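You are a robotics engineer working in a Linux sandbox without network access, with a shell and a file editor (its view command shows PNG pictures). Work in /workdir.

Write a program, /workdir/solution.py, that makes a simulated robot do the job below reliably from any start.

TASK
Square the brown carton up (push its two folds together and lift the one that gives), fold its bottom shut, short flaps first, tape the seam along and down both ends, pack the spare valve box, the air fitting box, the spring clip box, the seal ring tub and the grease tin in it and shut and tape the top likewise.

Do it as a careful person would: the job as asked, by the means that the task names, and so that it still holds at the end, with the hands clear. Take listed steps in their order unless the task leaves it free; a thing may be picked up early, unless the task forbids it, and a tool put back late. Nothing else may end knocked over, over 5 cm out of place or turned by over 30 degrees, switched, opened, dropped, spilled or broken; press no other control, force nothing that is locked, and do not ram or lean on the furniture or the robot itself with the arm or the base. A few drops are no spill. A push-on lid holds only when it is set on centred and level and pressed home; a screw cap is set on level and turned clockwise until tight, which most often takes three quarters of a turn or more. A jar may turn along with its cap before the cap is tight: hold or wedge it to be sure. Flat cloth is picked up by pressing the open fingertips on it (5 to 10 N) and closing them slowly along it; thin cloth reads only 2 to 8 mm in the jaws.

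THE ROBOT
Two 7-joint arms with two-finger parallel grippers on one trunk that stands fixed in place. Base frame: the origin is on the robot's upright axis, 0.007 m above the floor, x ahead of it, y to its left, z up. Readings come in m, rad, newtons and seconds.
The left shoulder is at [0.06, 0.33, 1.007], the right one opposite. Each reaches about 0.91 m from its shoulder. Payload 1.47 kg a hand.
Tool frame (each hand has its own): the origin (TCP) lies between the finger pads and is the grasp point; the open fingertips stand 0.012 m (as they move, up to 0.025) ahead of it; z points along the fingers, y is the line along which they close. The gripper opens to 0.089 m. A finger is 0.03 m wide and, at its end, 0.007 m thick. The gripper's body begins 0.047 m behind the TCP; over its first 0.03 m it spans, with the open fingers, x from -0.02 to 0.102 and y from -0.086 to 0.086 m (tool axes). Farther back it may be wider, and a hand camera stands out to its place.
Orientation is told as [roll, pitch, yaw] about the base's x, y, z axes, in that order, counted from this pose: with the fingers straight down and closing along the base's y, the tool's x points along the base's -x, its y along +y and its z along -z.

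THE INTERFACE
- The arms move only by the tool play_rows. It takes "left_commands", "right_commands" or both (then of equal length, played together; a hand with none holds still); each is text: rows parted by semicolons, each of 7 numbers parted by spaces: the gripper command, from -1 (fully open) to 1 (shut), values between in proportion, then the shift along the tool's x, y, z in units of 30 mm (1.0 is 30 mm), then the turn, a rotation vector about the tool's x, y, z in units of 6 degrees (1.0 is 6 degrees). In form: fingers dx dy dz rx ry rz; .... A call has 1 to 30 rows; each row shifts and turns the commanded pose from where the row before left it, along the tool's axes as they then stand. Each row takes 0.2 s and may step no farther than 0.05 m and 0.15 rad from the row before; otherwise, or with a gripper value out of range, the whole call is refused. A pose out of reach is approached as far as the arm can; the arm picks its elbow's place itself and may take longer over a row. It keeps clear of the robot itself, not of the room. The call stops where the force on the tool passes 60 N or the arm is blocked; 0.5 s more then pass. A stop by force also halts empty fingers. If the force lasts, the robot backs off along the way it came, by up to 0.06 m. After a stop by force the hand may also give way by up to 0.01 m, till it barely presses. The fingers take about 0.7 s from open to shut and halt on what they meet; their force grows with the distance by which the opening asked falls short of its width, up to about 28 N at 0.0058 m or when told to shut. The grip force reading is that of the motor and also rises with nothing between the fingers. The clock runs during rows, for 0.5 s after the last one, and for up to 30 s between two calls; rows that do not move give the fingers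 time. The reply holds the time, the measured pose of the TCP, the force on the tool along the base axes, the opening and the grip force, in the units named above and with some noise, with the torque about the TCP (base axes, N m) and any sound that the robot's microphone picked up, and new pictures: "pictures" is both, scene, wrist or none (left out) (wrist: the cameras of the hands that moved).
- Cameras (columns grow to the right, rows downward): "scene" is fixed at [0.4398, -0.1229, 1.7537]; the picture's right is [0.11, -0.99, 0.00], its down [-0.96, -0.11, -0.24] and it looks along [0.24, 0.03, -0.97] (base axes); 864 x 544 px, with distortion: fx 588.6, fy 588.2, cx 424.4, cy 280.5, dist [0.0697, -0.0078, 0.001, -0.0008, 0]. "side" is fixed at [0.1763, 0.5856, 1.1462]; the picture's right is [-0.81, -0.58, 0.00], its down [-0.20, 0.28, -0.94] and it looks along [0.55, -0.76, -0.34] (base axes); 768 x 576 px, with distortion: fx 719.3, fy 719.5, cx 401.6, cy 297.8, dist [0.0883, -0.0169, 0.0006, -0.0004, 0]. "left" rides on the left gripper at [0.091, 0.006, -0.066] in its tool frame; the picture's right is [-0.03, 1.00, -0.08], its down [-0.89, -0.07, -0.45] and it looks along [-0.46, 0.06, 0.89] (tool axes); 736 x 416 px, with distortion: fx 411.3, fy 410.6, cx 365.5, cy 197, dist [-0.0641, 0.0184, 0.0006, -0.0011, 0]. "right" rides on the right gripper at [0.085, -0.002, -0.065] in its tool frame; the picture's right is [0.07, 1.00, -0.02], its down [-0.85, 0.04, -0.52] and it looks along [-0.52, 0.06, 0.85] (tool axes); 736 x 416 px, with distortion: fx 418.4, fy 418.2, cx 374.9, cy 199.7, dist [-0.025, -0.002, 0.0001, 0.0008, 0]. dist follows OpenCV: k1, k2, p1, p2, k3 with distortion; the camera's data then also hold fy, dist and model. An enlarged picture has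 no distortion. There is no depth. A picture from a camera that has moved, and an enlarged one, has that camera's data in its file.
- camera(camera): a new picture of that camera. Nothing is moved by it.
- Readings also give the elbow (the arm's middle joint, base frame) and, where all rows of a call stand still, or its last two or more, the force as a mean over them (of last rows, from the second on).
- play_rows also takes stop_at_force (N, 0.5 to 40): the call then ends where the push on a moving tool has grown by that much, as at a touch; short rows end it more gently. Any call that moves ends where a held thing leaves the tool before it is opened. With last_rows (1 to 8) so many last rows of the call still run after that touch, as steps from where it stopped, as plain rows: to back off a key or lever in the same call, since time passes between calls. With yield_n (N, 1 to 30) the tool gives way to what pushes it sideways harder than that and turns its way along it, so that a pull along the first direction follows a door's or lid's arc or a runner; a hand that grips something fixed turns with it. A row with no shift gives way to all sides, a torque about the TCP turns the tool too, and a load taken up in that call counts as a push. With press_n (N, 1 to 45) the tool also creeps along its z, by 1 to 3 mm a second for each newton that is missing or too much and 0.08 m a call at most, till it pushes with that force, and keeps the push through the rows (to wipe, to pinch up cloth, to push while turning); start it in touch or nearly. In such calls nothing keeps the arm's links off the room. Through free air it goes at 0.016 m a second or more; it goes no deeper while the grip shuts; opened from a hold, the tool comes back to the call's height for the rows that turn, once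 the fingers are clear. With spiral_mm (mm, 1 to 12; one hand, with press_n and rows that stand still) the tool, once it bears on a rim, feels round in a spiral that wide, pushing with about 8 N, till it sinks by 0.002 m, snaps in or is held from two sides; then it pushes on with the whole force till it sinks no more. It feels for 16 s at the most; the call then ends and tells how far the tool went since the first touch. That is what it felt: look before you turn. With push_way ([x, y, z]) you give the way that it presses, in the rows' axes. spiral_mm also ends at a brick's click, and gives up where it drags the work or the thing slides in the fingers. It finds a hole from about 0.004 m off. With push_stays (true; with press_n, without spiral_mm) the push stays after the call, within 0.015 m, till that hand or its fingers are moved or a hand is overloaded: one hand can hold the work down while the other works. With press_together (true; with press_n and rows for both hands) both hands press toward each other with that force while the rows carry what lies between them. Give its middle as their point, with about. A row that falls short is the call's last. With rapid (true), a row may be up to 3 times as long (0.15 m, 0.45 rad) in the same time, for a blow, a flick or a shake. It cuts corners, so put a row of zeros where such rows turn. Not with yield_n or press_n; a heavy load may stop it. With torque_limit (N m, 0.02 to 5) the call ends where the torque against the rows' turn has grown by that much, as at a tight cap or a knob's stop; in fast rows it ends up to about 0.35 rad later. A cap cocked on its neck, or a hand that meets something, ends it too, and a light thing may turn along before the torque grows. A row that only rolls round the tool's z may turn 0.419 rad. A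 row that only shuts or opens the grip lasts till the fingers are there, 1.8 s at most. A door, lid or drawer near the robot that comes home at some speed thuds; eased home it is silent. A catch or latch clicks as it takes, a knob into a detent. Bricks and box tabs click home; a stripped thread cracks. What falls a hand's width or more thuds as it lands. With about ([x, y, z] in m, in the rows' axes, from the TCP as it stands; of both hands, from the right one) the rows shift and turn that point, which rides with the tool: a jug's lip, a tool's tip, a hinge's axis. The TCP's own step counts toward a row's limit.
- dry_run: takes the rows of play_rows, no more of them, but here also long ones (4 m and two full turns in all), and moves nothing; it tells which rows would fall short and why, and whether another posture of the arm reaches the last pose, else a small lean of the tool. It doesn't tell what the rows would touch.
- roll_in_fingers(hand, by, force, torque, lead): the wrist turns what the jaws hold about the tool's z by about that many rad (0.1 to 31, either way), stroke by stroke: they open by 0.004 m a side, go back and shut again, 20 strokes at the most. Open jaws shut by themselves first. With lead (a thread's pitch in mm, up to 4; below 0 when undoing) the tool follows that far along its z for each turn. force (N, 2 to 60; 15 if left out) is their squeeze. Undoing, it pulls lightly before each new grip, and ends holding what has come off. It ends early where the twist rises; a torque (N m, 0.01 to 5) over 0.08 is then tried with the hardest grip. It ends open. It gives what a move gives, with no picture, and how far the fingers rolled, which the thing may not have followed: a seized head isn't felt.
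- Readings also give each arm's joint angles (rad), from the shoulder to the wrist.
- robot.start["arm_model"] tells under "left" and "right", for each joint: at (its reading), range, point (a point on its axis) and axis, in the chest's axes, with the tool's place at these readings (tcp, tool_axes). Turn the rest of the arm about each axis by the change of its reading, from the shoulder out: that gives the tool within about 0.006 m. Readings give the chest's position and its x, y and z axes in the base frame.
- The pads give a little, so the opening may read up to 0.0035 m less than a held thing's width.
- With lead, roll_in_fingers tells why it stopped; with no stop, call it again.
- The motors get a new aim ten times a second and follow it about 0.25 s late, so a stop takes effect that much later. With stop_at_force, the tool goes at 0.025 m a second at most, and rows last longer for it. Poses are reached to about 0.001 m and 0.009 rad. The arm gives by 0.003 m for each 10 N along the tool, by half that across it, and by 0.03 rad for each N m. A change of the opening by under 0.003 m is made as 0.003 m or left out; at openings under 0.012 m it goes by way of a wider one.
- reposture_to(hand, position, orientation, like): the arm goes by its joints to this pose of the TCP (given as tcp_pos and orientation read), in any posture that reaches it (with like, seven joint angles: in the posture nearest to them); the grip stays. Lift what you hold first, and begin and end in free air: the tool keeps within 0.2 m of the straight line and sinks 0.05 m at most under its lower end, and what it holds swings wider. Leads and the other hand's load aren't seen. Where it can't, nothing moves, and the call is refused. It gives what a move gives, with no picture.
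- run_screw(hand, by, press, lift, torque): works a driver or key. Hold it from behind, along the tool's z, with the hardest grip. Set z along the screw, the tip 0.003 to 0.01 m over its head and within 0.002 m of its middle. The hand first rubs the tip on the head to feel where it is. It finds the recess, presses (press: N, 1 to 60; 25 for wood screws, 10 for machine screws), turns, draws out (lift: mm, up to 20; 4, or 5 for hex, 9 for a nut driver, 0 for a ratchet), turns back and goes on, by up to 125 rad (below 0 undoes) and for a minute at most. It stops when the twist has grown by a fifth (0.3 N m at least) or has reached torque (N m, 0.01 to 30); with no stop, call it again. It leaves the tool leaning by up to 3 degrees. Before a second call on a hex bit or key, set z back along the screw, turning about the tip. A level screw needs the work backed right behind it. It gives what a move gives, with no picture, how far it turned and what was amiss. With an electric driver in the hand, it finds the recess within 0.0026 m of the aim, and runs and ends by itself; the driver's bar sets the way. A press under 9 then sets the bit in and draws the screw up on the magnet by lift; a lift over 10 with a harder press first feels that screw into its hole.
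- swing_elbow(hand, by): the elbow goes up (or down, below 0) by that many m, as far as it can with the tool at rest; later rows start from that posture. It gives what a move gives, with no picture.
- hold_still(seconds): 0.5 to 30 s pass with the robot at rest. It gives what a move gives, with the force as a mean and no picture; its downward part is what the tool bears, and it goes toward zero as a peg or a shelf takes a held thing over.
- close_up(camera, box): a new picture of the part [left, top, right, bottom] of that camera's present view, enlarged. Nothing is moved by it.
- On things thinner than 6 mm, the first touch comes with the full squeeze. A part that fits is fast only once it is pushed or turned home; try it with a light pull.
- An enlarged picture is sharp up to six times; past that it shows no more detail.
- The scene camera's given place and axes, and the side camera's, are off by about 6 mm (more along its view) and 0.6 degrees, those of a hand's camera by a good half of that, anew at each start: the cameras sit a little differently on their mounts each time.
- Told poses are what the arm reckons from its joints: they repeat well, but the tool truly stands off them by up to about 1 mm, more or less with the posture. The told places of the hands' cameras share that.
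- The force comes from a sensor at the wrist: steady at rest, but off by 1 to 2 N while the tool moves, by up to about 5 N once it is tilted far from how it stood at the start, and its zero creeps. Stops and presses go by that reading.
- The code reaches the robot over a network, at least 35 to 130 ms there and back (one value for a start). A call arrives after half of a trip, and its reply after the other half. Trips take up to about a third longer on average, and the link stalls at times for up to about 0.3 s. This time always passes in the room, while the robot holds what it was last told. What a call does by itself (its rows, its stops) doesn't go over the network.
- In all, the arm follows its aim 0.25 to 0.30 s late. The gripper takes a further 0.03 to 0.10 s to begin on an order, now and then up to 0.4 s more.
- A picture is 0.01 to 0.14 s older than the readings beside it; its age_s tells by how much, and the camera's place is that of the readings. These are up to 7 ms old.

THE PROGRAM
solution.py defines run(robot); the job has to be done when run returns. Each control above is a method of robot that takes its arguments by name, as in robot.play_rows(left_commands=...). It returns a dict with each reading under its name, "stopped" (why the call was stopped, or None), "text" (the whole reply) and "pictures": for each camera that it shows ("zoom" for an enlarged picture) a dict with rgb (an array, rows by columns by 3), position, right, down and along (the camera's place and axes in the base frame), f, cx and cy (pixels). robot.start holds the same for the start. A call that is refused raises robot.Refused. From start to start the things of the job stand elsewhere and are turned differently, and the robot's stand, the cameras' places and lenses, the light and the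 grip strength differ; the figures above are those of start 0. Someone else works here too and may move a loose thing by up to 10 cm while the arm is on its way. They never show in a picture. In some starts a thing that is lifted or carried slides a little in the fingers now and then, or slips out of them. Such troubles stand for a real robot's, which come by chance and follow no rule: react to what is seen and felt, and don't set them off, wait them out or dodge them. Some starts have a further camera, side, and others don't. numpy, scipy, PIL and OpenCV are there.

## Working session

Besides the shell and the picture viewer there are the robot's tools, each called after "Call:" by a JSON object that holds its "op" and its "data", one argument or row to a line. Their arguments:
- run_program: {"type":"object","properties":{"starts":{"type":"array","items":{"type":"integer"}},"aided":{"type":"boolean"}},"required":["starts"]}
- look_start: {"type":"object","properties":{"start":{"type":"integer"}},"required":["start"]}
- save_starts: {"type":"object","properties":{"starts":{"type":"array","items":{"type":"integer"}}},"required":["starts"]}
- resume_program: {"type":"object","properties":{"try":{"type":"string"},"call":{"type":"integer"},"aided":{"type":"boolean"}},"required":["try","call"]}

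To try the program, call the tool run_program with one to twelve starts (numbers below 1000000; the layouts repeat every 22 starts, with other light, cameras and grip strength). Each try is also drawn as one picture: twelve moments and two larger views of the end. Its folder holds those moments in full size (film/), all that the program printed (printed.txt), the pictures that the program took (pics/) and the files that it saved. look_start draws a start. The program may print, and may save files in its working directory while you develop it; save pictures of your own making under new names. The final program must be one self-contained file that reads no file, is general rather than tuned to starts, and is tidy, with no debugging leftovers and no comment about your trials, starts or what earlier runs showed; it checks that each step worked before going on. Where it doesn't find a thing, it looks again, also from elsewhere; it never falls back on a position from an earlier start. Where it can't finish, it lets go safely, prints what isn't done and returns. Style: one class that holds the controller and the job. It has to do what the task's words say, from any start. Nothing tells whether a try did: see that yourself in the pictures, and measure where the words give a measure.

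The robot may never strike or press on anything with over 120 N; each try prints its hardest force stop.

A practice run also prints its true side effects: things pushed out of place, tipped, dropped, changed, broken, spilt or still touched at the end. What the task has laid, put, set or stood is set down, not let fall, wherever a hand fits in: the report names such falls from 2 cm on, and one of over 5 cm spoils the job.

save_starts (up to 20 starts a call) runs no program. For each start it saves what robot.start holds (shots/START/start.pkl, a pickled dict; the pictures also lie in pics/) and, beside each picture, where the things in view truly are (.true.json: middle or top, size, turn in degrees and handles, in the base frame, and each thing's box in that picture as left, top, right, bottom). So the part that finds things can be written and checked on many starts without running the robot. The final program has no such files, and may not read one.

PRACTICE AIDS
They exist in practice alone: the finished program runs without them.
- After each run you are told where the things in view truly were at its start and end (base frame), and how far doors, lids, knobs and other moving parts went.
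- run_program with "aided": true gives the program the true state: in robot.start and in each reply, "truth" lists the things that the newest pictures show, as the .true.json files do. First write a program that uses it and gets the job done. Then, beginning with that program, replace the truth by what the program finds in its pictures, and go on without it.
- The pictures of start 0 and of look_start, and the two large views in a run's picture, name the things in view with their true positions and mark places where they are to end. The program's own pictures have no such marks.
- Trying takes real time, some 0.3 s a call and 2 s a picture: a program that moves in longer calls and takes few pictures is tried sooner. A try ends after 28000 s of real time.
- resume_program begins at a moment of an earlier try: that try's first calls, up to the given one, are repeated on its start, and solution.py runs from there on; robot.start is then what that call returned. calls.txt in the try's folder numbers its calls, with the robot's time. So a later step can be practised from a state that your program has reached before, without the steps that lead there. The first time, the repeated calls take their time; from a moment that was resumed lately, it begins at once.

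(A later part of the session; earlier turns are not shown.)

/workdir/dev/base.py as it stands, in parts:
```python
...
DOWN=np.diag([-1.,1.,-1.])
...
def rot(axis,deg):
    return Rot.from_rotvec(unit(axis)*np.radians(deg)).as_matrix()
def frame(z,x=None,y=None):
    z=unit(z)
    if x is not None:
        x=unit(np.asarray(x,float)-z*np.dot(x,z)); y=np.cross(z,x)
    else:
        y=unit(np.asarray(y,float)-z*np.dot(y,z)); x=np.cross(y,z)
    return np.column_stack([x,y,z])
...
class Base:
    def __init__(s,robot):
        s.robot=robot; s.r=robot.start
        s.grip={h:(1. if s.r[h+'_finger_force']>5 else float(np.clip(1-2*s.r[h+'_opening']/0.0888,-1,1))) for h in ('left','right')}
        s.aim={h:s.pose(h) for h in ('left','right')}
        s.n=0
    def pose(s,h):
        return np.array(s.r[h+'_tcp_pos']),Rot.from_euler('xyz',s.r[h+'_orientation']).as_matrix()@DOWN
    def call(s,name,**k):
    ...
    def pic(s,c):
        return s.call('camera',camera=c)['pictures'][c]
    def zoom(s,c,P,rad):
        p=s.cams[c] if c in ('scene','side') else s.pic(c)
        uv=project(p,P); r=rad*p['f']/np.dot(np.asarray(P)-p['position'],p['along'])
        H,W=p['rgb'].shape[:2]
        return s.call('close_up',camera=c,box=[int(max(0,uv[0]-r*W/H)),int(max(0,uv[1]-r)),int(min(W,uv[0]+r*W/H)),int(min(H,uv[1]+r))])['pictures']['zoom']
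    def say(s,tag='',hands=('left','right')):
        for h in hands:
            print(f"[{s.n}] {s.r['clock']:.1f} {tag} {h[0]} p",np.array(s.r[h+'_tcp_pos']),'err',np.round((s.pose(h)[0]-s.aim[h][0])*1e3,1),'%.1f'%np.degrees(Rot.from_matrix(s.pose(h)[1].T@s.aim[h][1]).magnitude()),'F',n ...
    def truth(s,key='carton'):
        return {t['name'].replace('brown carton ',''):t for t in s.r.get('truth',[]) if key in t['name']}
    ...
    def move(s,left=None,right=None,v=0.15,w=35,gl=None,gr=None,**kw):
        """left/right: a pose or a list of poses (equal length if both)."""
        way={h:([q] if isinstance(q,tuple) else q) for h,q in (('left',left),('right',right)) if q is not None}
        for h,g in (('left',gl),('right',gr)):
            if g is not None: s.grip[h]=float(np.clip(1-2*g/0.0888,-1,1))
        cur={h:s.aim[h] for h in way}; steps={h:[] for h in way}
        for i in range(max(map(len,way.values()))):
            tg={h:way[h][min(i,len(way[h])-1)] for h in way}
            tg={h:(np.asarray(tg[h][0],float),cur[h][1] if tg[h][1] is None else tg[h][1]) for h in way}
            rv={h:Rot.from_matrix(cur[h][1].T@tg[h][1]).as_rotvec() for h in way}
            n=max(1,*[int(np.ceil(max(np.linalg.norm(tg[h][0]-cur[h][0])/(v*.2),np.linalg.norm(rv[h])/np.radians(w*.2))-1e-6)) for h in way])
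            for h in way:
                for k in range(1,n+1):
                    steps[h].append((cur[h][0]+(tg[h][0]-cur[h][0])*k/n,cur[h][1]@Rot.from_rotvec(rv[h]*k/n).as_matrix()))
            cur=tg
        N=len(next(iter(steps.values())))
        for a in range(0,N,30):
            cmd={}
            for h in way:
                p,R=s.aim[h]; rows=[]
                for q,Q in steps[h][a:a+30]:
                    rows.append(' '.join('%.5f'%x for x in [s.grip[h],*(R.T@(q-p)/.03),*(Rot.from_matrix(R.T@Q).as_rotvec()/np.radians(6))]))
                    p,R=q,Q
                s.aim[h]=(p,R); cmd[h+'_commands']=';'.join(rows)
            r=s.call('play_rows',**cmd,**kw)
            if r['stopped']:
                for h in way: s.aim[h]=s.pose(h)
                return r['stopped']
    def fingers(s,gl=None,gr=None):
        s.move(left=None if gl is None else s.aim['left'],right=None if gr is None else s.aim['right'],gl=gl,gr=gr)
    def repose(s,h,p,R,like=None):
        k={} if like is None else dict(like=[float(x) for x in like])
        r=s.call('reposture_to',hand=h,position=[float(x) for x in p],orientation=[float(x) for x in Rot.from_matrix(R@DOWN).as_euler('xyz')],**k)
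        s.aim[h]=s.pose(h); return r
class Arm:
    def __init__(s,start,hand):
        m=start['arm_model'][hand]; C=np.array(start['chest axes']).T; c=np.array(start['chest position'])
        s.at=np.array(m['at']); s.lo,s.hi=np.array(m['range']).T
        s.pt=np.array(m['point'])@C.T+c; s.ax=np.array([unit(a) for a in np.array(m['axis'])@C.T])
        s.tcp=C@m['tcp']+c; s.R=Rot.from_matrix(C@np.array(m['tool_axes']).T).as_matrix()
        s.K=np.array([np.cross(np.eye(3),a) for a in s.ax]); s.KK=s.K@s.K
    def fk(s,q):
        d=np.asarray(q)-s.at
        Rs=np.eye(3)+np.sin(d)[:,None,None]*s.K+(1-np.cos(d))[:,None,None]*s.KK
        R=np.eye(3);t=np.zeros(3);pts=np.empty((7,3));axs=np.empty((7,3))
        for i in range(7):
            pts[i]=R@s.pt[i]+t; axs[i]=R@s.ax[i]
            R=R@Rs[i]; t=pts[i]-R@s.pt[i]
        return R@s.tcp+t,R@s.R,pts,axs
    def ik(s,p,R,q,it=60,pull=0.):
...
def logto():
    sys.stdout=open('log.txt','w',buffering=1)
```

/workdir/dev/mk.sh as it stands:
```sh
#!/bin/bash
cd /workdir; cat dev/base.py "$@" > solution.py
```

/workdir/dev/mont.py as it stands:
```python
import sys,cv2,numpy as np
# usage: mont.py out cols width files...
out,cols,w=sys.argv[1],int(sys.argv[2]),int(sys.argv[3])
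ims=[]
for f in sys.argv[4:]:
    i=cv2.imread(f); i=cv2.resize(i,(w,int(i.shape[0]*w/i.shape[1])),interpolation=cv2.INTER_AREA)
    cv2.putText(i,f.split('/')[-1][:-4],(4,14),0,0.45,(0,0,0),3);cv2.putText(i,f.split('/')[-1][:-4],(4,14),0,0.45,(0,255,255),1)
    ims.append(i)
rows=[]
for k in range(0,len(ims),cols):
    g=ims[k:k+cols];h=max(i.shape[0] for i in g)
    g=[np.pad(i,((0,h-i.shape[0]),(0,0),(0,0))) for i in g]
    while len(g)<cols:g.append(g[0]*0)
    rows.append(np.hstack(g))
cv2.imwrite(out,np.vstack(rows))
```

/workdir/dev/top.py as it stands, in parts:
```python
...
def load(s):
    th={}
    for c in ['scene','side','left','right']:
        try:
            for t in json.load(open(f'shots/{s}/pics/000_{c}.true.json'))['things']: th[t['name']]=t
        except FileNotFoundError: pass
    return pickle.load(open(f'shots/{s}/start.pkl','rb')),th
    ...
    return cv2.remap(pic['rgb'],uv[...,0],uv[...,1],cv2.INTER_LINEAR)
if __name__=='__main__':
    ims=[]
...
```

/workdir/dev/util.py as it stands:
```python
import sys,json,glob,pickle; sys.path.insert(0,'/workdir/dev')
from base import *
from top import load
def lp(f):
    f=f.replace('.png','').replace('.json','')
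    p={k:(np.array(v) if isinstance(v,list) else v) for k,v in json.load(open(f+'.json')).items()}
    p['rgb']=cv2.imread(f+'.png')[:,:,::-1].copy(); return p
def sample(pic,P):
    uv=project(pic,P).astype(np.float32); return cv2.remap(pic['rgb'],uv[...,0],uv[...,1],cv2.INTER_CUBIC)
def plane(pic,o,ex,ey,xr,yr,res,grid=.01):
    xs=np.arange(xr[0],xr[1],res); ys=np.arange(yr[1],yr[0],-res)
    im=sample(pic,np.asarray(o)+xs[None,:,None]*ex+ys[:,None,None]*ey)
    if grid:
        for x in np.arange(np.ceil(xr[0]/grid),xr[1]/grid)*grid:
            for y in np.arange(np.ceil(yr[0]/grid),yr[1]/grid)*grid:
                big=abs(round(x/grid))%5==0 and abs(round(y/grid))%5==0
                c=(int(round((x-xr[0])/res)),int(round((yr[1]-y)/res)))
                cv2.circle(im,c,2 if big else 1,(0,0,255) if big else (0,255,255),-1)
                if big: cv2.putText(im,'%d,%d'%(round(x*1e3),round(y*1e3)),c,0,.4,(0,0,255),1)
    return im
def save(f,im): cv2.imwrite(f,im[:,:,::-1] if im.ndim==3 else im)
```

View /workdir/v/a.png

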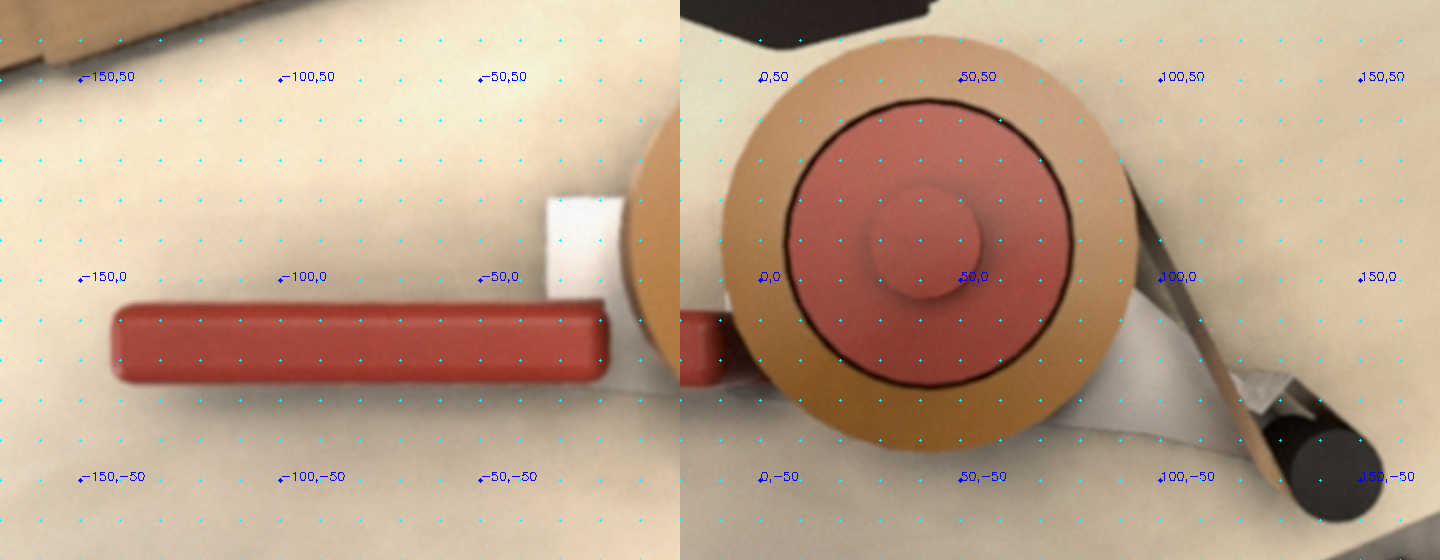

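```bash
cd /workdir
cat > dev/e1.py <<'E'
def gunframe(d,al,n=Z):
    c,s_=np.cos(np.radians(al)),np.sin(np.radians(al))
    x=-(d*c+n*s_); y=-d*s_+n*c
    return np.column_stack([x,y,np.cross(x,y)])
def run(robot):
    logto()
    s=Base(robot); s.cams=robot.start['pictures']
    G=rot(Z,-20.8); g0=np.array([.744,-.55,.782])+G@[.1415,-.0505,0]
    gp=np.array([-.187,.033,0.0]); Rg=rot(Y,-30)@rot(Z,180)@DOWN
    def gun(c,Gn): return (np.array(c)+Gn@gp,Gn@Rg)
    s.repose('right',*gun(g0+[0,0,.15],G),like=[-.3,.3,0,1.9,0,.4,0])
    s.move(right=[gun(g0+G@[-.03,0,.06],G),gun(g0,G)],gr=.05)
    s.fingers(gr=0); s.say('',['right']); s.pic('right')
    s.move(right=gun(g0+[0,0,.25],G)); s.say('',['right']); s.pic('right'); print(s.truth('gun'))
    s.move(right=gun([.7,-.45,1.0],gunframe(Y,90)@rot(Y,-60))); s.say('',['right']); print(s.r['right_joint angles'])
    Gn=gunframe(Y,80)
    c=np.array([.655,-.40,.766+.012])
    s.move(right=gun(c+[0,0,.05],Gn)); s.say('',['right']); print(s.r['right_joint angles']); s.pic('right'); print(s.truth('gun'))
    RL=frame([.3,-.4,-1],x=[0,1,0])
    s.move(left=([.62,-.06,.9],RL),gl=0); s.move(left=([.66,-.06,.81],RL)); s.move(left=([.66,-.06,.77],RL),v=.02,stop_at_force=15); s.say('',['left']); print(s.r['text'])
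    s.move(right=gun(c+[0,0,.008],Gn)); s.say('',['right'])
    for dz in (.004,.002,0,-.002):
        s.move(right=gun(c+[0,0,dz],Gn)); s.say('dz%g'%dz,['right'])
    c=c+[0,0,-.002]
    s.zoom('side',c,.07)
    for dy in (.003,.006,.01,.02,.04,.06,.08):
        s.move(right=gun(c+[0,dy,0],Gn),v=.04); s.say('dy%g'%dy,['right'])
    c=c+[0,.08,0]
    s.zoom('side',c,.07); s.pic('left')
    for dz in (.005,.01,.02,.04):
        s.move(right=gun(c+[0,dz,dz],Gn),v=.04); s.say('up%g'%dz,['right'])
    c=c+[0,.04,.04]
    s.zoom('side',c,.07); s.pic('left')
    for dz in (.01,.02,.03):
        s.move(right=gun(c+[0,0,-dz],Gn),v=.04); s.say('dn%g'%dz,['right'])
    c=c+[0,0,-.03]
    s.zoom('side',c,.07)
    for al in (100,120,130,140,150,160):
        c=c+[0,.005,0]
        s.move(right=gun(c+[0,0,max(0,al-130)*.001],gunframe(Y,al)),v=.04); s.say('al%g'%al,['right'])
        if al>130: s.zoom('side',c,.07)
E
dev/mk.sh dev/e1.py
cat > dev/last.sh <<'E'
#!/bin/bash
# usage: last.sh cols width [grep pattern]
cd /workdir; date; d=$(ls -d runs/* | sort -V | tail -1); echo $d; cat $d/log.txt; python3 dev/mont.py v/a.png ${1:-3} ${2:-500} $(ls $d/pics/*.png | grep -v /000_ | grep -E "${3:-png}")
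E
chmod +x dev/last.sh
```

```text
(no output)
```

Call:
{"op": "run_program", "data": {
  "starts": [0],
  "aided": true
}}

```text
start 0: the program ran to its end; ended at 52 s after 46 calls; force stops 0; side effects: sp gun is still touched; picture: runs/006_start0/film.png
truly, at the start (base frame, m): brown carton middle [0.663, -0.14, 0.755], turned -93.0 degrees; spare valve box middle [0.867, 0.066, 0.772], turned 9.0 degrees; brown carton inside top [0.618, -0.138, 0.841], turned -93.0 degrees; air fitting box middle [0.684, 0.23, 0.77], turned -161.0 degrees; spring clip box middle [0.73, 0.094, 0.768], turned 33.0 degrees; seal ring tub middle [0.617, 0.053, 0.773], turned -44.0 degrees; grease tin middle [0.535, 0.214, 0.769], turned -116.0 degrees; brown carton back bottom flap middle [0.56, -0.305, 0.764], turned to 0.0 degrees (shut 90.0, open 0.0); brown carton front bottom flap middle [0.569, -0.135, 0.755], turned to 0.0 degrees (shut 90.0, open 0.0); brown carton right bottom flap middle [0.562, -0.34, 0.758], turned to -0.0 degrees (shut 90.0, open 0.0); brown carton left bottom flap middle [0.575, -0.1, 0.761], turned to 0.0 degrees (shut 90.0, open 0.0); brown carton back wall middle [0.654, -0.31, 0.764], turned to 178.0 degrees (shut 90.0, open 0.0); brown carton left wall middle [0.664, -0.105, 0.761], turned to 2.0 degrees (shut 90.0, open 0.0); brown carton back top flap middle [0.747, -0.315, 0.764], turned to 0.0 degrees (shut 90.0, open 0.0)
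truly, at the end (base frame, m): brown carton middle [0.663, -0.14, 0.755], turned -93.0 degrees; spare valve box middle [0.867, 0.066, 0.772], turned 9.0 degrees; brown carton inside top [0.618, -0.138, 0.841], turned -93.0 degrees; air fitting box middle [0.684, 0.23, 0.77], turned -161.0 degrees; spring clip box middle [0.73, 0.094, 0.768], turned 33.0 degrees; seal ring tub middle [0.617, 0.053, 0.773], turned -44.0 degrees; grease tin middle [0.535, 0.214, 0.769], turned -116.0 degrees; red tape gun middle [0.695, -0.636, 1.004], turned -107.0 degrees; brown carton left bottom flap middle [0.575, -0.1, 0.761], turned to 0.0 degrees (shut 90.0, open 0.0); brown carton left wall middle [0.664, -0.105, 0.761], turned to 2.0 degrees (shut 90.0, open 0.0); brown carton front bottom flap middle [0.569, -0.135, 0.755], turned to 0.0 degrees (shut 90.0, open 0.0); brown carton left top flap middle [0.754, -0.11, 0.761], turned to 0.0 degrees (shut 90.0, open 0.0); brown carton front top flap middle [0.756, -0.145, 0.755], turned to 0.0 degrees (shut 90.0, open 0.0); brown carton back bottom flap middle [0.56, -0.305, 0.764], turned to 0.0 degrees (shut 90.0, open 0.0); brown carton back wall middle [0.654, -0.31, 0.764], turned to 178.0 degrees (shut 90.0, open 0.0); brown carton right wall middle [0.652, -0.345, 0.758], turned to 2.0 degrees (shut 90.0, open 0.0)
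truly, parts that move: brown carton back bottom flap turns from 90 (shut) to 0 (open) degrees: 0 at the start, 0 to 0 on the way, 0 at the end; brown carton front bottom flap turns from 90 (shut) to 0 (open) degrees: 0 at the start, 0 to 0 on the way, 0 at the end; brown carton right bottom flap turns from 90 (shut) to 0 (open) degrees: -0 at the start, -0 to -0 on the way, -0 at the end; brown carton left bottom flap turns from 90 (shut) to 0 (open) degrees: 0 at the start, 0 to 0 on the way, 0 at the end; brown carton back wall turns from 90 (shut) to 0 (open) degrees: 178 at the start, 178 to 178 on the way, 178 at the end; brown carton left wall turns from 90 (shut) to 0 (open) degrees: 2 at the start, 2 to 2 on the way, 2 at the end; brown carton back top flap turns from 90 (shut) to 0 (open) degrees: 0 at the start, 0 to 0 on the way, 0 at the end; brown carton front top flap turns from 90 (shut) to 0 (open) degrees: 0 at the start, 0 to 0 on the way, 0 at the end
```

```bash
cd /workdir; dev/last.sh 3 500 | grep -v "^right_\|^left_\|^chest"
```

```text
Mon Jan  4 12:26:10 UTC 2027
runs/006_start0
[3] 7.1  r p [ 0.696  -0.5496  0.7822] err [0.7 0.6 0.2] 0.2 F [ 0.1 -0.2 -0.1] M [-0.05  0.02 -0.02] o 0.022 
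[5] 9.8  r p [ 0.6953 -0.5499  1.0317] err [ 0.   0.3 -0.3] 0.4 F [ 0.6  0.1 -4.4] M [ 0.03  0.38 -0.02] o 0.022 
{'red tape gun': {'name': 'red tape gun', 'centre': [0.744, -0.55, 1.03], 'size': [0.307, 0.125, 0.058], 'yaw': -21.0, 'tilt': 2, 'foot_top_z': [0.996, 1.064], 'handles': [[0.651, -0.532, 1.033]]}}
[7] 12.9  r p [ 0.7667 -0.5207  1.0578] err [-95.2 -37.7 -35.7] 89.7 F [ 0.3  0.2 -3.7] M [ 0.26  0.16 -0.01] o 0.022 
[-0.106, 0.934, -0.274, 0.497, -0.024, 1.449, 1.37]
[8] 15.1  r p [ 0.7435 -0.5763  1.0514] err [  88.5 -176.3   33.5] 95.0 F [ 0.2  0.1 -4.7] M [ 0.25  0.14 -0.01] o 0.022 
[-0.349, 1.002, -0.086, 0.347, 0.134, 1.546, 1.178]
{'red tape gun': {'name': 'red tape gun', 'centre': [0.767, -0.615, 1.034], 'size': [0.307, 0.125, 0.058], 'yaw': -81.0, 'tilt': 32, 'foot_top_z': [0.922, 1.146], 'handles': [[0.737, -0.534, 1.074]]}}
[12] 22.4  l p [0.5726 0.0057 0.8927] err [-87.4  65.7 122.7] 23.1 F [-0.1 -0.2  0.3] M [0.04 0.   0.02] o 0.0 
clock: 22.4
left joints allow a turn about the tool's z of: [0.0, -6.109]
[13] 23.4  r p [ 0.7426 -0.5847  1.0469] err [  87.6 -184.7   71. ] 95.1 F [ 0.1  0.  -4.3] M [0.24 0.17 0.  ] o 0.022 
[14] 25.0 dz0.004 r p [ 0.7423 -0.5888  1.043 ] err [  87.3 -188.8   71.1] 95.1 F [ 0.1  0.1 -4.5] M [ 0.24  0.14 -0.01] o 0.022 
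[15] 26.0 dz0.002 r p [ 0.7421 -0.5905  1.0421] err [  87.1 -190.5   72.2] 95.1 F [ 0.2  0.3 -4.4] M [0.21 0.16 0.  ] o 0.022 
[16] 26.8 dz0 r p [ 0.7419 -0.592   1.0418] err [  86.9 -192.    73.9] 95.0 F [ 0.3  0.2 -4.5] M [ 0.22  0.17 -0.02] o 0.022 
[17] 27.7 dz-0.002 r p [ 0.7414 -0.5939  1.0402] err [  86.4 -193.9   74.3] 95.0 F [ 0.3  0.3 -4.7] M [ 0.23  0.19 -0.02] o 0.022 
[19] 28.6 dy0.003 r p [ 0.7402 -0.5921  1.0392] err [  85.2 -195.1   73.3] 95.0 F [ 0.2  1.4 -5.1] M [ 0.13  0.12 -0.04] o 0.022 
[20] 29.5 dy0.006 r p [ 0.7367 -0.5926  1.0392] err [  81.7 -198.6   73.3] 95.0 F [ 0.   0.1 -4.7] M [0.23 0.12 0.  ] o 0.022 
[21] 30.4 dy0.01 r p [ 0.7327 -0.5932  1.0392] err [  77.7 -203.2   73.3] 95.0 F [ 0.4  0.2 -4.9] M [ 0.24  0.16 -0.01] o 0.022 
[22] 31.4 dy0.02 r p [ 0.7229 -0.5915  1.0375] err [  67.9 -211.5   71.6] 95.0 F [ 0.1  0.2 -4.7] M [0.23 0.13 0.  ] o 0.022 
[23] 32.6 dy0.04 r p [ 0.7033 -0.5894  1.0331] err [  48.3 -229.4   67.2] 95.0 F [-0.2 -0.2 -4.7] M [0.29 0.11 0.01] o 0.022 
[24] 33.8 dy0.06 r p [ 0.6841 -0.5864  1.0299] err [  29.1 -246.4   64. ] 95.0 F [ 0.3  0.1 -5. ] M [0.24 0.15 0.  ] o 0.022 
[25] 35.1 dy0.08 r p [ 0.6644 -0.584   1.0264] err [   9.4 -264.    60.5] 95.0 F [ 0.1  0.1 -4.8] M [0.24 0.13 0.  ] o 0.022 
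[28] 36.2 up0.005 r p [ 0.6597 -0.5789  1.0284] err [   4.7 -263.9   57.5] 95.0 F [-0.1  0.2 -5. ] M [ 0.24  0.11 -0.01] o 0.022 
[29] 37.1 up0.01 r p [ 0.655  -0.5739  1.0303] err [   0.  -263.9   54.4] 95.0 F [ 0.2  0.  -4.3] M [ 0.26  0.15 -0.01] o 0.022 
[30] 38.3 up0.02 r p [ 0.6452 -0.5639  1.0338] err [  -9.8 -263.9   47.9] 95.0 F [ 0.1  0.3 -4.7] M [0.23 0.14 0.  ] o 0.022 
[31] 39.7 up0.04 r p [ 0.6263 -0.5442  1.0399] err [ -28.7 -264.2   34. ] 95.1 F [ 0.1  0.  -4.8] M [0.26 0.12 0.  ] o 0.022 
[34] 41.7 dn0.01 r p [ 0.6254 -0.5528  1.0345] err [ -29.6 -272.8   38.6] 95.0 F [ 0.2 -0.1 -4.6] M [0.27 0.14 0.  ] o 0.022 
[35] 42.8 dn0.02 r p [ 0.6246 -0.5617  1.0303] err [ -30.4 -281.7   44.4] 95.0 F [ 0.4  0.1 -4.6] M [0.24 0.18 0.  ] o 0.022 
[36] 43.8 dn0.03 r p [ 0.6245 -0.5707  1.0252] err [ -30.5 -290.7   49.3] 95.0 F [ 0.   0.  -4.6] M [0.25 0.13 0.01] o 0.022 
[38] 46.1 al100 r p [ 0.6824 -0.5881  1.0296] err [  27.4 -248.1   65.2] 95.1 F [ 0.1  0.1 -4. ] M [0.24 0.04 0.01] o 0.022 
[39] 47.2 al120 r p [ 0.6895 -0.5925  1.0273] err [  34.5 -200.4   95.9] 104.6 F [ 0.4  0.3 -4.8] M [0.24 0.07 0.  ] o 0.022 
[40] 48.2 al130 r p [ 0.6892 -0.5936  1.0271] err [  34.2 -183.1  119.1] 110.9 F [-0.1  0.1 -4.2] M [0.25 0.   0.  ] o 0.022 
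[41] 49.2 al140 r p [ 0.6892 -0.5936  1.0271] err [  34.2 -169.1  136.2] 117.6 F [-0.1  0.1 -4.2] M [0.24 0.01 0.  ] o 0.022 
[43] 50.4 al150 r p [ 0.6892 -0.5936  1.0271] err [  34.2 -160.2  156.2] 124.5 F [-0.1  0.2 -4.1] M [0.24 0.01 0.  ] o 0.022 
[45] 51.5 al160 r p [ 0.6892 -0.5936  1.0271] err [  34.2 -156.6  178.2] 131.7 F [ 0.   0.2 -4.2] M [0.24 0.01 0.  ] o 0.022 
```

View /workdir/v/a.png

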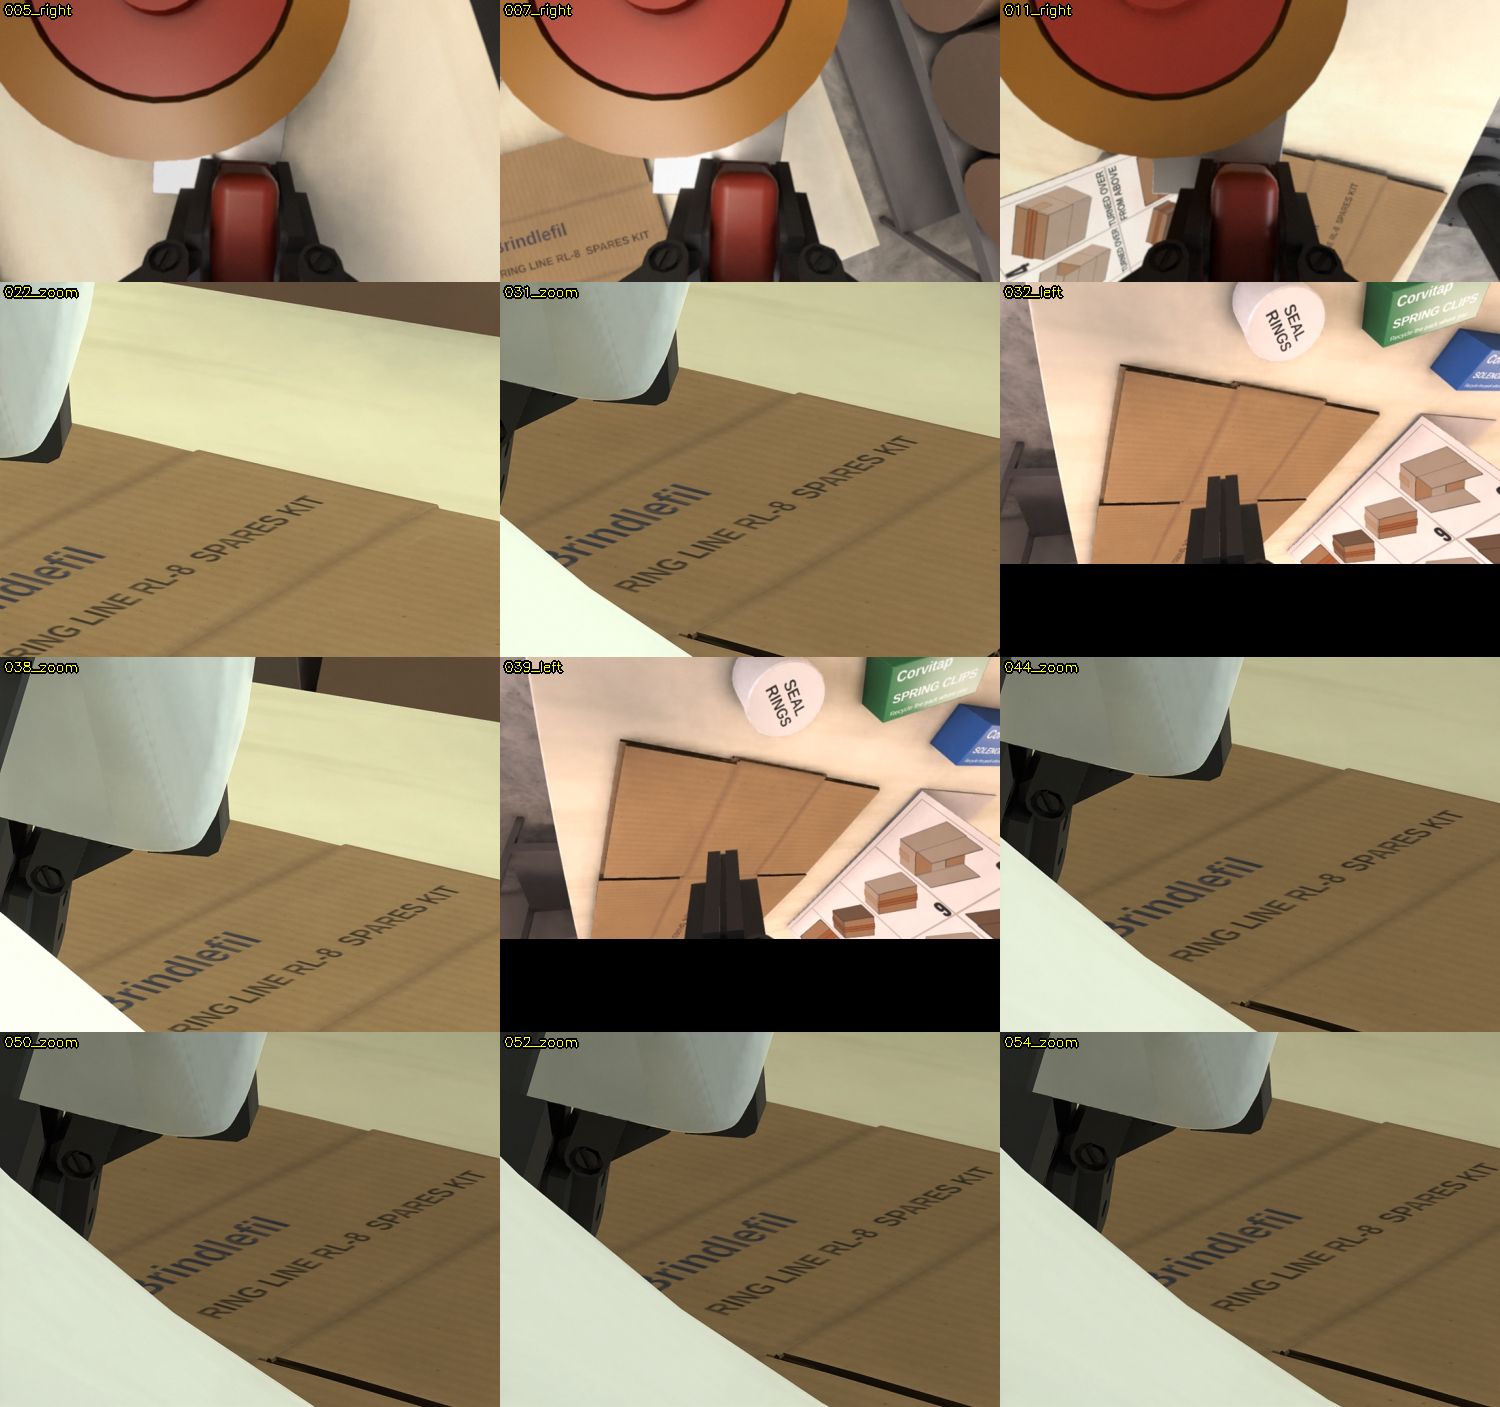

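```bash
cd /workdir && cat > dev/mock.py <<'E'
"""kinematic stand-in: python3 dev/mock.py [start] runs solution.py"""
import sys; sys.path.insert(0,'/workdir/dev')
from util import *
class Mock:
    class Refused(Exception): pass
    def __init__(s,n,q=None):
        st,th=load(n); s.st=st; s.th=list(th.values())
        s.A={h:Arm(st,h) for h in ('left','right')}
        s.q=q or {h:np.array(st[h+'_joint angles']) for h in s.A}; s.o={h:.0888 for h in s.A}; s.t=0
        s.start=s.reply(); s.start['pictures']=st['pictures']; s.start['arm_model']=st['arm_model']; s.n=0
    def reply(s,text=''):
        r={'clock':s.t,'stopped':None,'text':text,'truth':s.th,'chest axes':s.st['chest axes'],'chest position':s.st['chest position'],'pictures':dict(s.st['pictures'],zoom=s.st['pictures']['scene'])}
        for h in s.A:
            p,R,pts,_=s.A[h].fk(s.q[h])
            r.update({h+'_tcp_pos':p.tolist(),h+'_orientation':Rot.from_matrix(R@DOWN).as_euler('xyz'),h+'_wrist_force':[0,0,0],h+'_mean force':[0,0,0],h+'_moment':[0,0,0],h+'_opening':s.o[h],h+'_finger_force':0,h+'_joint angles':s.q[h].round(2).tolist(),h+'_elbow':pts[3]})
        return r
    def play_rows(s,left_commands=None,right_commands=None,**k):
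        text=''
        for h,c in (('left',left_commands),('right',right_commands)):
            if not c: continue
            p,R=s.A[h].fk(s.q[h])[:2]
            for i,row in enumerate(c.split(';')):
                v=np.array(row.split(),float); assert np.linalg.norm(v[1:4])*.03<=.05 and np.linalg.norm(v[4:])*np.radians(6)<=.15
                p=p+R@v[1:4]*.03; R=R@Rot.from_rotvec(v[4:]*np.radians(6)).as_matrix(); s.o[h]=(1-v[0])*.0444
                q,e=s.A[h].ik(p,R,s.q[h])
                if e>.002: text='%s hand out of reach row %d err %.3f q %s'%(h,i,e,q.round(2)); break
                if np.abs(q-s.q[h]).max()>.5: print('   !jump',h,i,s.q[h].round(2),q.round(2))
                s.q[h]=q
        s.t+=.2*(i+1)+.5
        return s.reply(text)
    def reposture_to(s,hand,position,orientation,like=None):
        R=Rot.from_euler('xyz',orientation).as_matrix()@DOWN
        q,e=s.A[hand].ik(np.array(position),R,s.q[hand] if like is None else like,200)
        if e>.002: raise s.Refused('no ik %s'%q)
        s.q[hand]=q; return s.reply()
    def camera(s,**k): return s.reply()
    close_up=hold_still=swing_elbow=camera
if __name__=='__main__':
    ns={}; exec(open('/workdir/solution.py').read(),ns); ns['logto']=lambda:None
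    ns['run'](Mock(int(sys.argv[1]) if len(sys.argv)>1 else 0))
E
python3 - <<'E'
import re
f='/workdir/dev/base.py'; t=open(f).read()
t=t.replace("""            if r['stopped']:
""","""            if 'out of reach' in r['text']:
                raise RuntimeError([l for l in r['text'].split('\\n') if 'out of reach' in l or 'joint angles' in l])
            if r['stopped']:
""")
t=t.replace("""'o',s.r[h+'_opening'],s.r['stopped'] or '')""","""'o',s.r[h+'_opening'],s.r['stopped'] or '',np.round(s.r[h+'_joint angles'],1).tolist())
    def f(s,tag,h='right'):
        print(f"[{s.n}] {tag}",*[x+' F%s M%s'%(str(s.r[x+'_wrist_force']).replace(',',''),str(s.r[x+'_moment']).replace(',','')) for x in h.split()],s.r['stopped'] or '',s.notes())
    def notes(s):
        return ' | '.join(l for l in s.r['text'].split('\\n') if not l.startswith(('left_','right_','chest','clock')) and 'joints allow' not in l)""")
open(f,'w').write(t)
f='/workdir/dev/e1.py'; t=open(f).read()
t=t.replace("    s.move(right=gun([.7,-.45,1.0],gunframe(Y,90)@rot(Y,-60))); s.say('',['right']); print(s.r['right_joint angles'])\n","")
t=t.replace("; print(s.r['right_joint angles'])","").replace("; print(s.r['text'])","; print(s.notes())").replace("; s.pic('right')\n","\n").replace(" s.pic('right'); print(s.truth('gun'))\n    Gn"," \n    Gn")
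t=t.replace("RL=frame([.3,-.4,-1],x=[0,1,0])","RL=frame([.5,-1,-1],x=[0,0,1])").replace("s.move(left=([.62,-.06,.9],RL),gl=0);","s.repose('left',[.62,-.0,.95],RL,like=[.5,0,0,1.5,0,.3,0]); s.fingers(gl=0);")
t=re.sub(r"s\.say\(('\w+%g'%\w+),\['right'\]\)",r"s.f(\1)",t)
t=t.replace("; s.pic('left')","").replace("[.66,-.06,","[.6,-.04,")
open(f,'w').write(t)
E
dev/mk.sh dev/e1.py; python3 dev/mock.py 2>&1 | grep -v "F\[0 0"
```

```text
[3] 2.6  r p [ 0.6952 -0.5502  0.782 ] err [-0.  0.  0.] 0.0 F [0 0 0] M [0 0 0] o 0.0  [-0.3, 0.7, -0.0, 1.9, -0.0, 0.1, 0.0]
[4] 4.9  r p [ 0.6952 -0.5502  1.032 ] err [-0.  0. -0.] 0.0 F [0 0 0] M [0 0 0] o 0.0  [-0.3, 0.3, -0.0, 1.7, -0.0, 0.6, 0.0]
[5] 10.0  r p [ 0.655  -0.4     1.0179] err [-0.  0.  0.] 0.0 F [0 0 0] M [0 0 0] o 0.0  [0.0, 0.1, -0.1, 2.0, 2.9, -0.0, 0.1]
{}
[10] 14.7  l p [ 0.6  -0.04  0.77] err [0. 0. 0.] 0.0 F [0 0 0] M [0 0 0] o 0.0  [0.3, 0.7, 0.3, 1.8, 1.8, 0.3, -2.3]

[11] 15.6  r p [ 0.655  -0.4     0.9759] err [-0. -0.  0.] 0.0 F [0 0 0] M [0 0 0] o 0.0  [0.1, 0.2, -0.2, 2.0, 3.0, 0.1, -0.0]
```

```bash
cd /workdir && python3 - <<'E'
f='/workdir/dev/e1.py'; t=open(f).read()
t=t.replace("s.move(right=gun(c+[0,0,.05],Gn));","s.repose('right',*gun(c+[0,0,.15],Gn),like=[0,0,0,2,1.5,0,1.5]); s.say('',['right']); s.move(right=gun(c+[0,0,.05],Gn));")
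open(f,'w').write(t)
E
dev/mk.sh dev/e1.py; python3 dev/mock.py 2>&1 | grep -v "F\[0 0" | tail -5
```

```text
[6] 6.2  r p [ 0.655  -0.4     1.0179] err [ 0. -0.  0.] 0.0 F [0 0 0] M [0 0 0] o 0.0  [0.3, 0.1, -0.4, 2.0, 2.8, -0.0, 0.2]
{}
[11] 10.9  l p [ 0.6  -0.04  0.77] err [0. 0. 0.] 0.0 F [0 0 0] M [0 0 0] o 0.0  [0.3, 0.7, 0.3, 1.8, 1.8, 0.3, -2.3]

[12] 11.8  r p [ 0.655  -0.4     0.9759] err [ 0. -0.  0.] 0.0 F [0 0 0] M [0 0 0] o 0.0  [0.4, 0.2, -0.5, 2.0, 2.9, 0.1, 0.1]
```

Call:
{"op": "run_program", "data": {
  "starts": [0],
  "aided": true
}}

```text
start 0: the program crashed; ended at 10 s after 5 calls; force stops 0; side effects: sp gun is still touched; picture: runs/007_start0/film.png
truly, at the start (base frame, m): brown carton middle [0.663, -0.14, 0.755], turned -93.0 degrees; spare valve box middle [0.867, 0.066, 0.772], turned 9.0 degrees; brown carton inside top [0.618, -0.138, 0.841], turned -93.0 degrees; air fitting box middle [0.684, 0.23, 0.77], turned -161.0 degrees; spring clip box middle [0.73, 0.094, 0.768], turned 33.0 degrees; seal ring tub middle [0.617, 0.053, 0.773], turned -44.0 degrees; grease tin middle [0.535, 0.214, 0.769], turned -116.0 degrees; brown carton back bottom flap middle [0.56, -0.305, 0.764], turned to 0.0 degrees (shut 90.0, open 0.0); brown carton front bottom flap middle [0.569, -0.135, 0.755], turned to 0.0 degrees (shut 90.0, open 0.0); brown carton right bottom flap middle [0.562, -0.34, 0.758], turned to -0.0 degrees (shut 90.0, open 0.0); brown carton left bottom flap middle [0.575, -0.1, 0.761], turned to 0.0 degrees (shut 90.0, open 0.0); brown carton back wall middle [0.654, -0.31, 0.764], turned to 178.0 degrees (shut 90.0, open 0.0); brown carton left wall middle [0.664, -0.105, 0.761], turned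 to 2.0 degrees (shut 90.0, open 0.0); brown carton back top flap middle [0.747, -0.315, 0.764], turned to 0.0 degrees (shut 90.0, open 0.0)
truly, at the end (base frame, m): brown carton middle [0.663, -0.14, 0.755], turned -93.0 degrees; spare valve box middle [0.867, 0.066, 0.772], turned 9.0 degrees; brown carton inside top [0.618, -0.138, 0.841], turned -93.0 degrees; air fitting box middle [0.684, 0.23, 0.77], turned -161.0 degrees; spring clip box middle [0.73, 0.094, 0.768], turned 33.0 degrees; seal ring tub middle [0.617, 0.053, 0.773], turned -44.0 degrees; grease tin middle [0.535, 0.214, 0.769], turned -116.0 degrees; red tape gun middle [0.745, -0.549, 1.031], turned -21.0 degrees; brown carton right top flap middle [0.742, -0.35, 0.758], turned to -0.0 degrees (shut 90.0, open 0.0); brown carton right wall middle [0.652, -0.345, 0.758], turned to 2.0 degrees (shut 90.0, open 0.0); brown carton back top flap middle [0.747, -0.315, 0.764], turned to 0.0 degrees (shut 90.0, open 0.0); brown carton back wall middle [0.654, -0.31, 0.764], turned to 178.0 degrees (shut 90.0, open 0.0); brown carton right bottom flap middle [0.562, -0.34, 0.758], turned to -0.0 degrees (shut 90.0, open 0.0); brown carton back bottom flap middle [0.56, -0.305, 0.764], turned to 0.0 degrees (shut 90.0, open 0.0)
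truly, parts that move: brown carton back bottom flap turns from 90 (shut) to 0 (open) degrees: 0 at the start, 0 to 0 on the way, 0 at the end; brown carton front bottom flap turns from 90 (shut) to 0 (open) degrees: 0 at the start, 0 to 0 on the way, 0 at the end; brown carton right bottom flap turns from 90 (shut) to 0 (open) degrees: -0 at the start, -0 to -0 on the way, -0 at the end; brown carton left bottom flap turns from 90 (shut) to 0 (open) degrees: 0 at the start, 0 to 0 on the way, 0 at the end; brown carton back wall turns from 90 (shut) to 0 (open) degrees: 178 at the start, 178 to 178 on the way, 178 at the end; brown carton left wall turns from 90 (shut) to 0 (open) degrees: 2 at the start, 2 to 2 on the way, 2 at the end; brown carton back top flap turns from 90 (shut) to 0 (open) degrees: 0 at the start, 0 to 0 on the way, 0 at the end; brown carton front top flap turns from 90 (shut) to 0 (open) degrees: 0 at the start, 0 to 0 on the way, 0 at the end
Traceback (most recent call last):
  File "solution.py", line 157, in run
    s.repose('right',*gun(c+[0,0,.15],Gn),like=[0,0,0,2,1.5,0,1.5]); s.say('',['right']); s.move(right=gun(c+[0,0,.05],Gn)); s.say('',['right']); s.pic('right'); print(s.truth('gun'))
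    ~~~~~~~~^^^^^^^^^^^^^^^^^^^^^^^^^^^^^^^^^^^^^^^^^^^^^^^^^^^^^^^
  File "solution.py", line 99, in repose
    r=s.call('reposture_to',hand=h,position=[float(x) for x in p],orientation=[float(x) for x in Rot.from_matrix(R@DOWN).as_euler('xyz')],**k)
  File "solution.py", line 43, in call
    r=getattr(s.robot,name)(**k); s.n+=1
Refused: it found no way there; nothing moved
```

```bash
cd /workdir; dev/last.sh 3 500
```

```text
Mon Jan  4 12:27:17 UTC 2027
runs/007_start0
[3] 7.1  r p [ 0.6952 -0.5508  0.7823] err [-0.1 -0.6  0.3] 0.4 F [ 0.5 -0.1 -0.8] M [ 0.   -0.06 -0.01] o 0.022  [-0.3, 0.7, -0.0, 1.9, -0.0, 0.1, 0.0]
[4] 9.7  r p [ 0.6951 -0.5488  1.0329] err [-0.2  1.4  0.9] 0.6 F [ 0.3 -0.1 -4.7] M [ 0.04  0.32 -0.01] o 0.022  [-0.3, 0.3, -0.0, 1.7, -0.0, 0.7, 0.0]Traceback (most recent call last):
  File "/workdir/dev/mont.py", line 15, in <module>
    cv2.imwrite(out,np.vstack(rows))
                    ~~~~~~~~~^^^^^^
    return _nx.concatenate(arrs, 0, dtype=dtype, casting=casting)
           ~~~~~~~~~~~~~~~^^^^^^^^^^^^^^^^^^^^^^^^^^^^^^^^^^^^^^^
ValueError: need at least one array to concatenate
```

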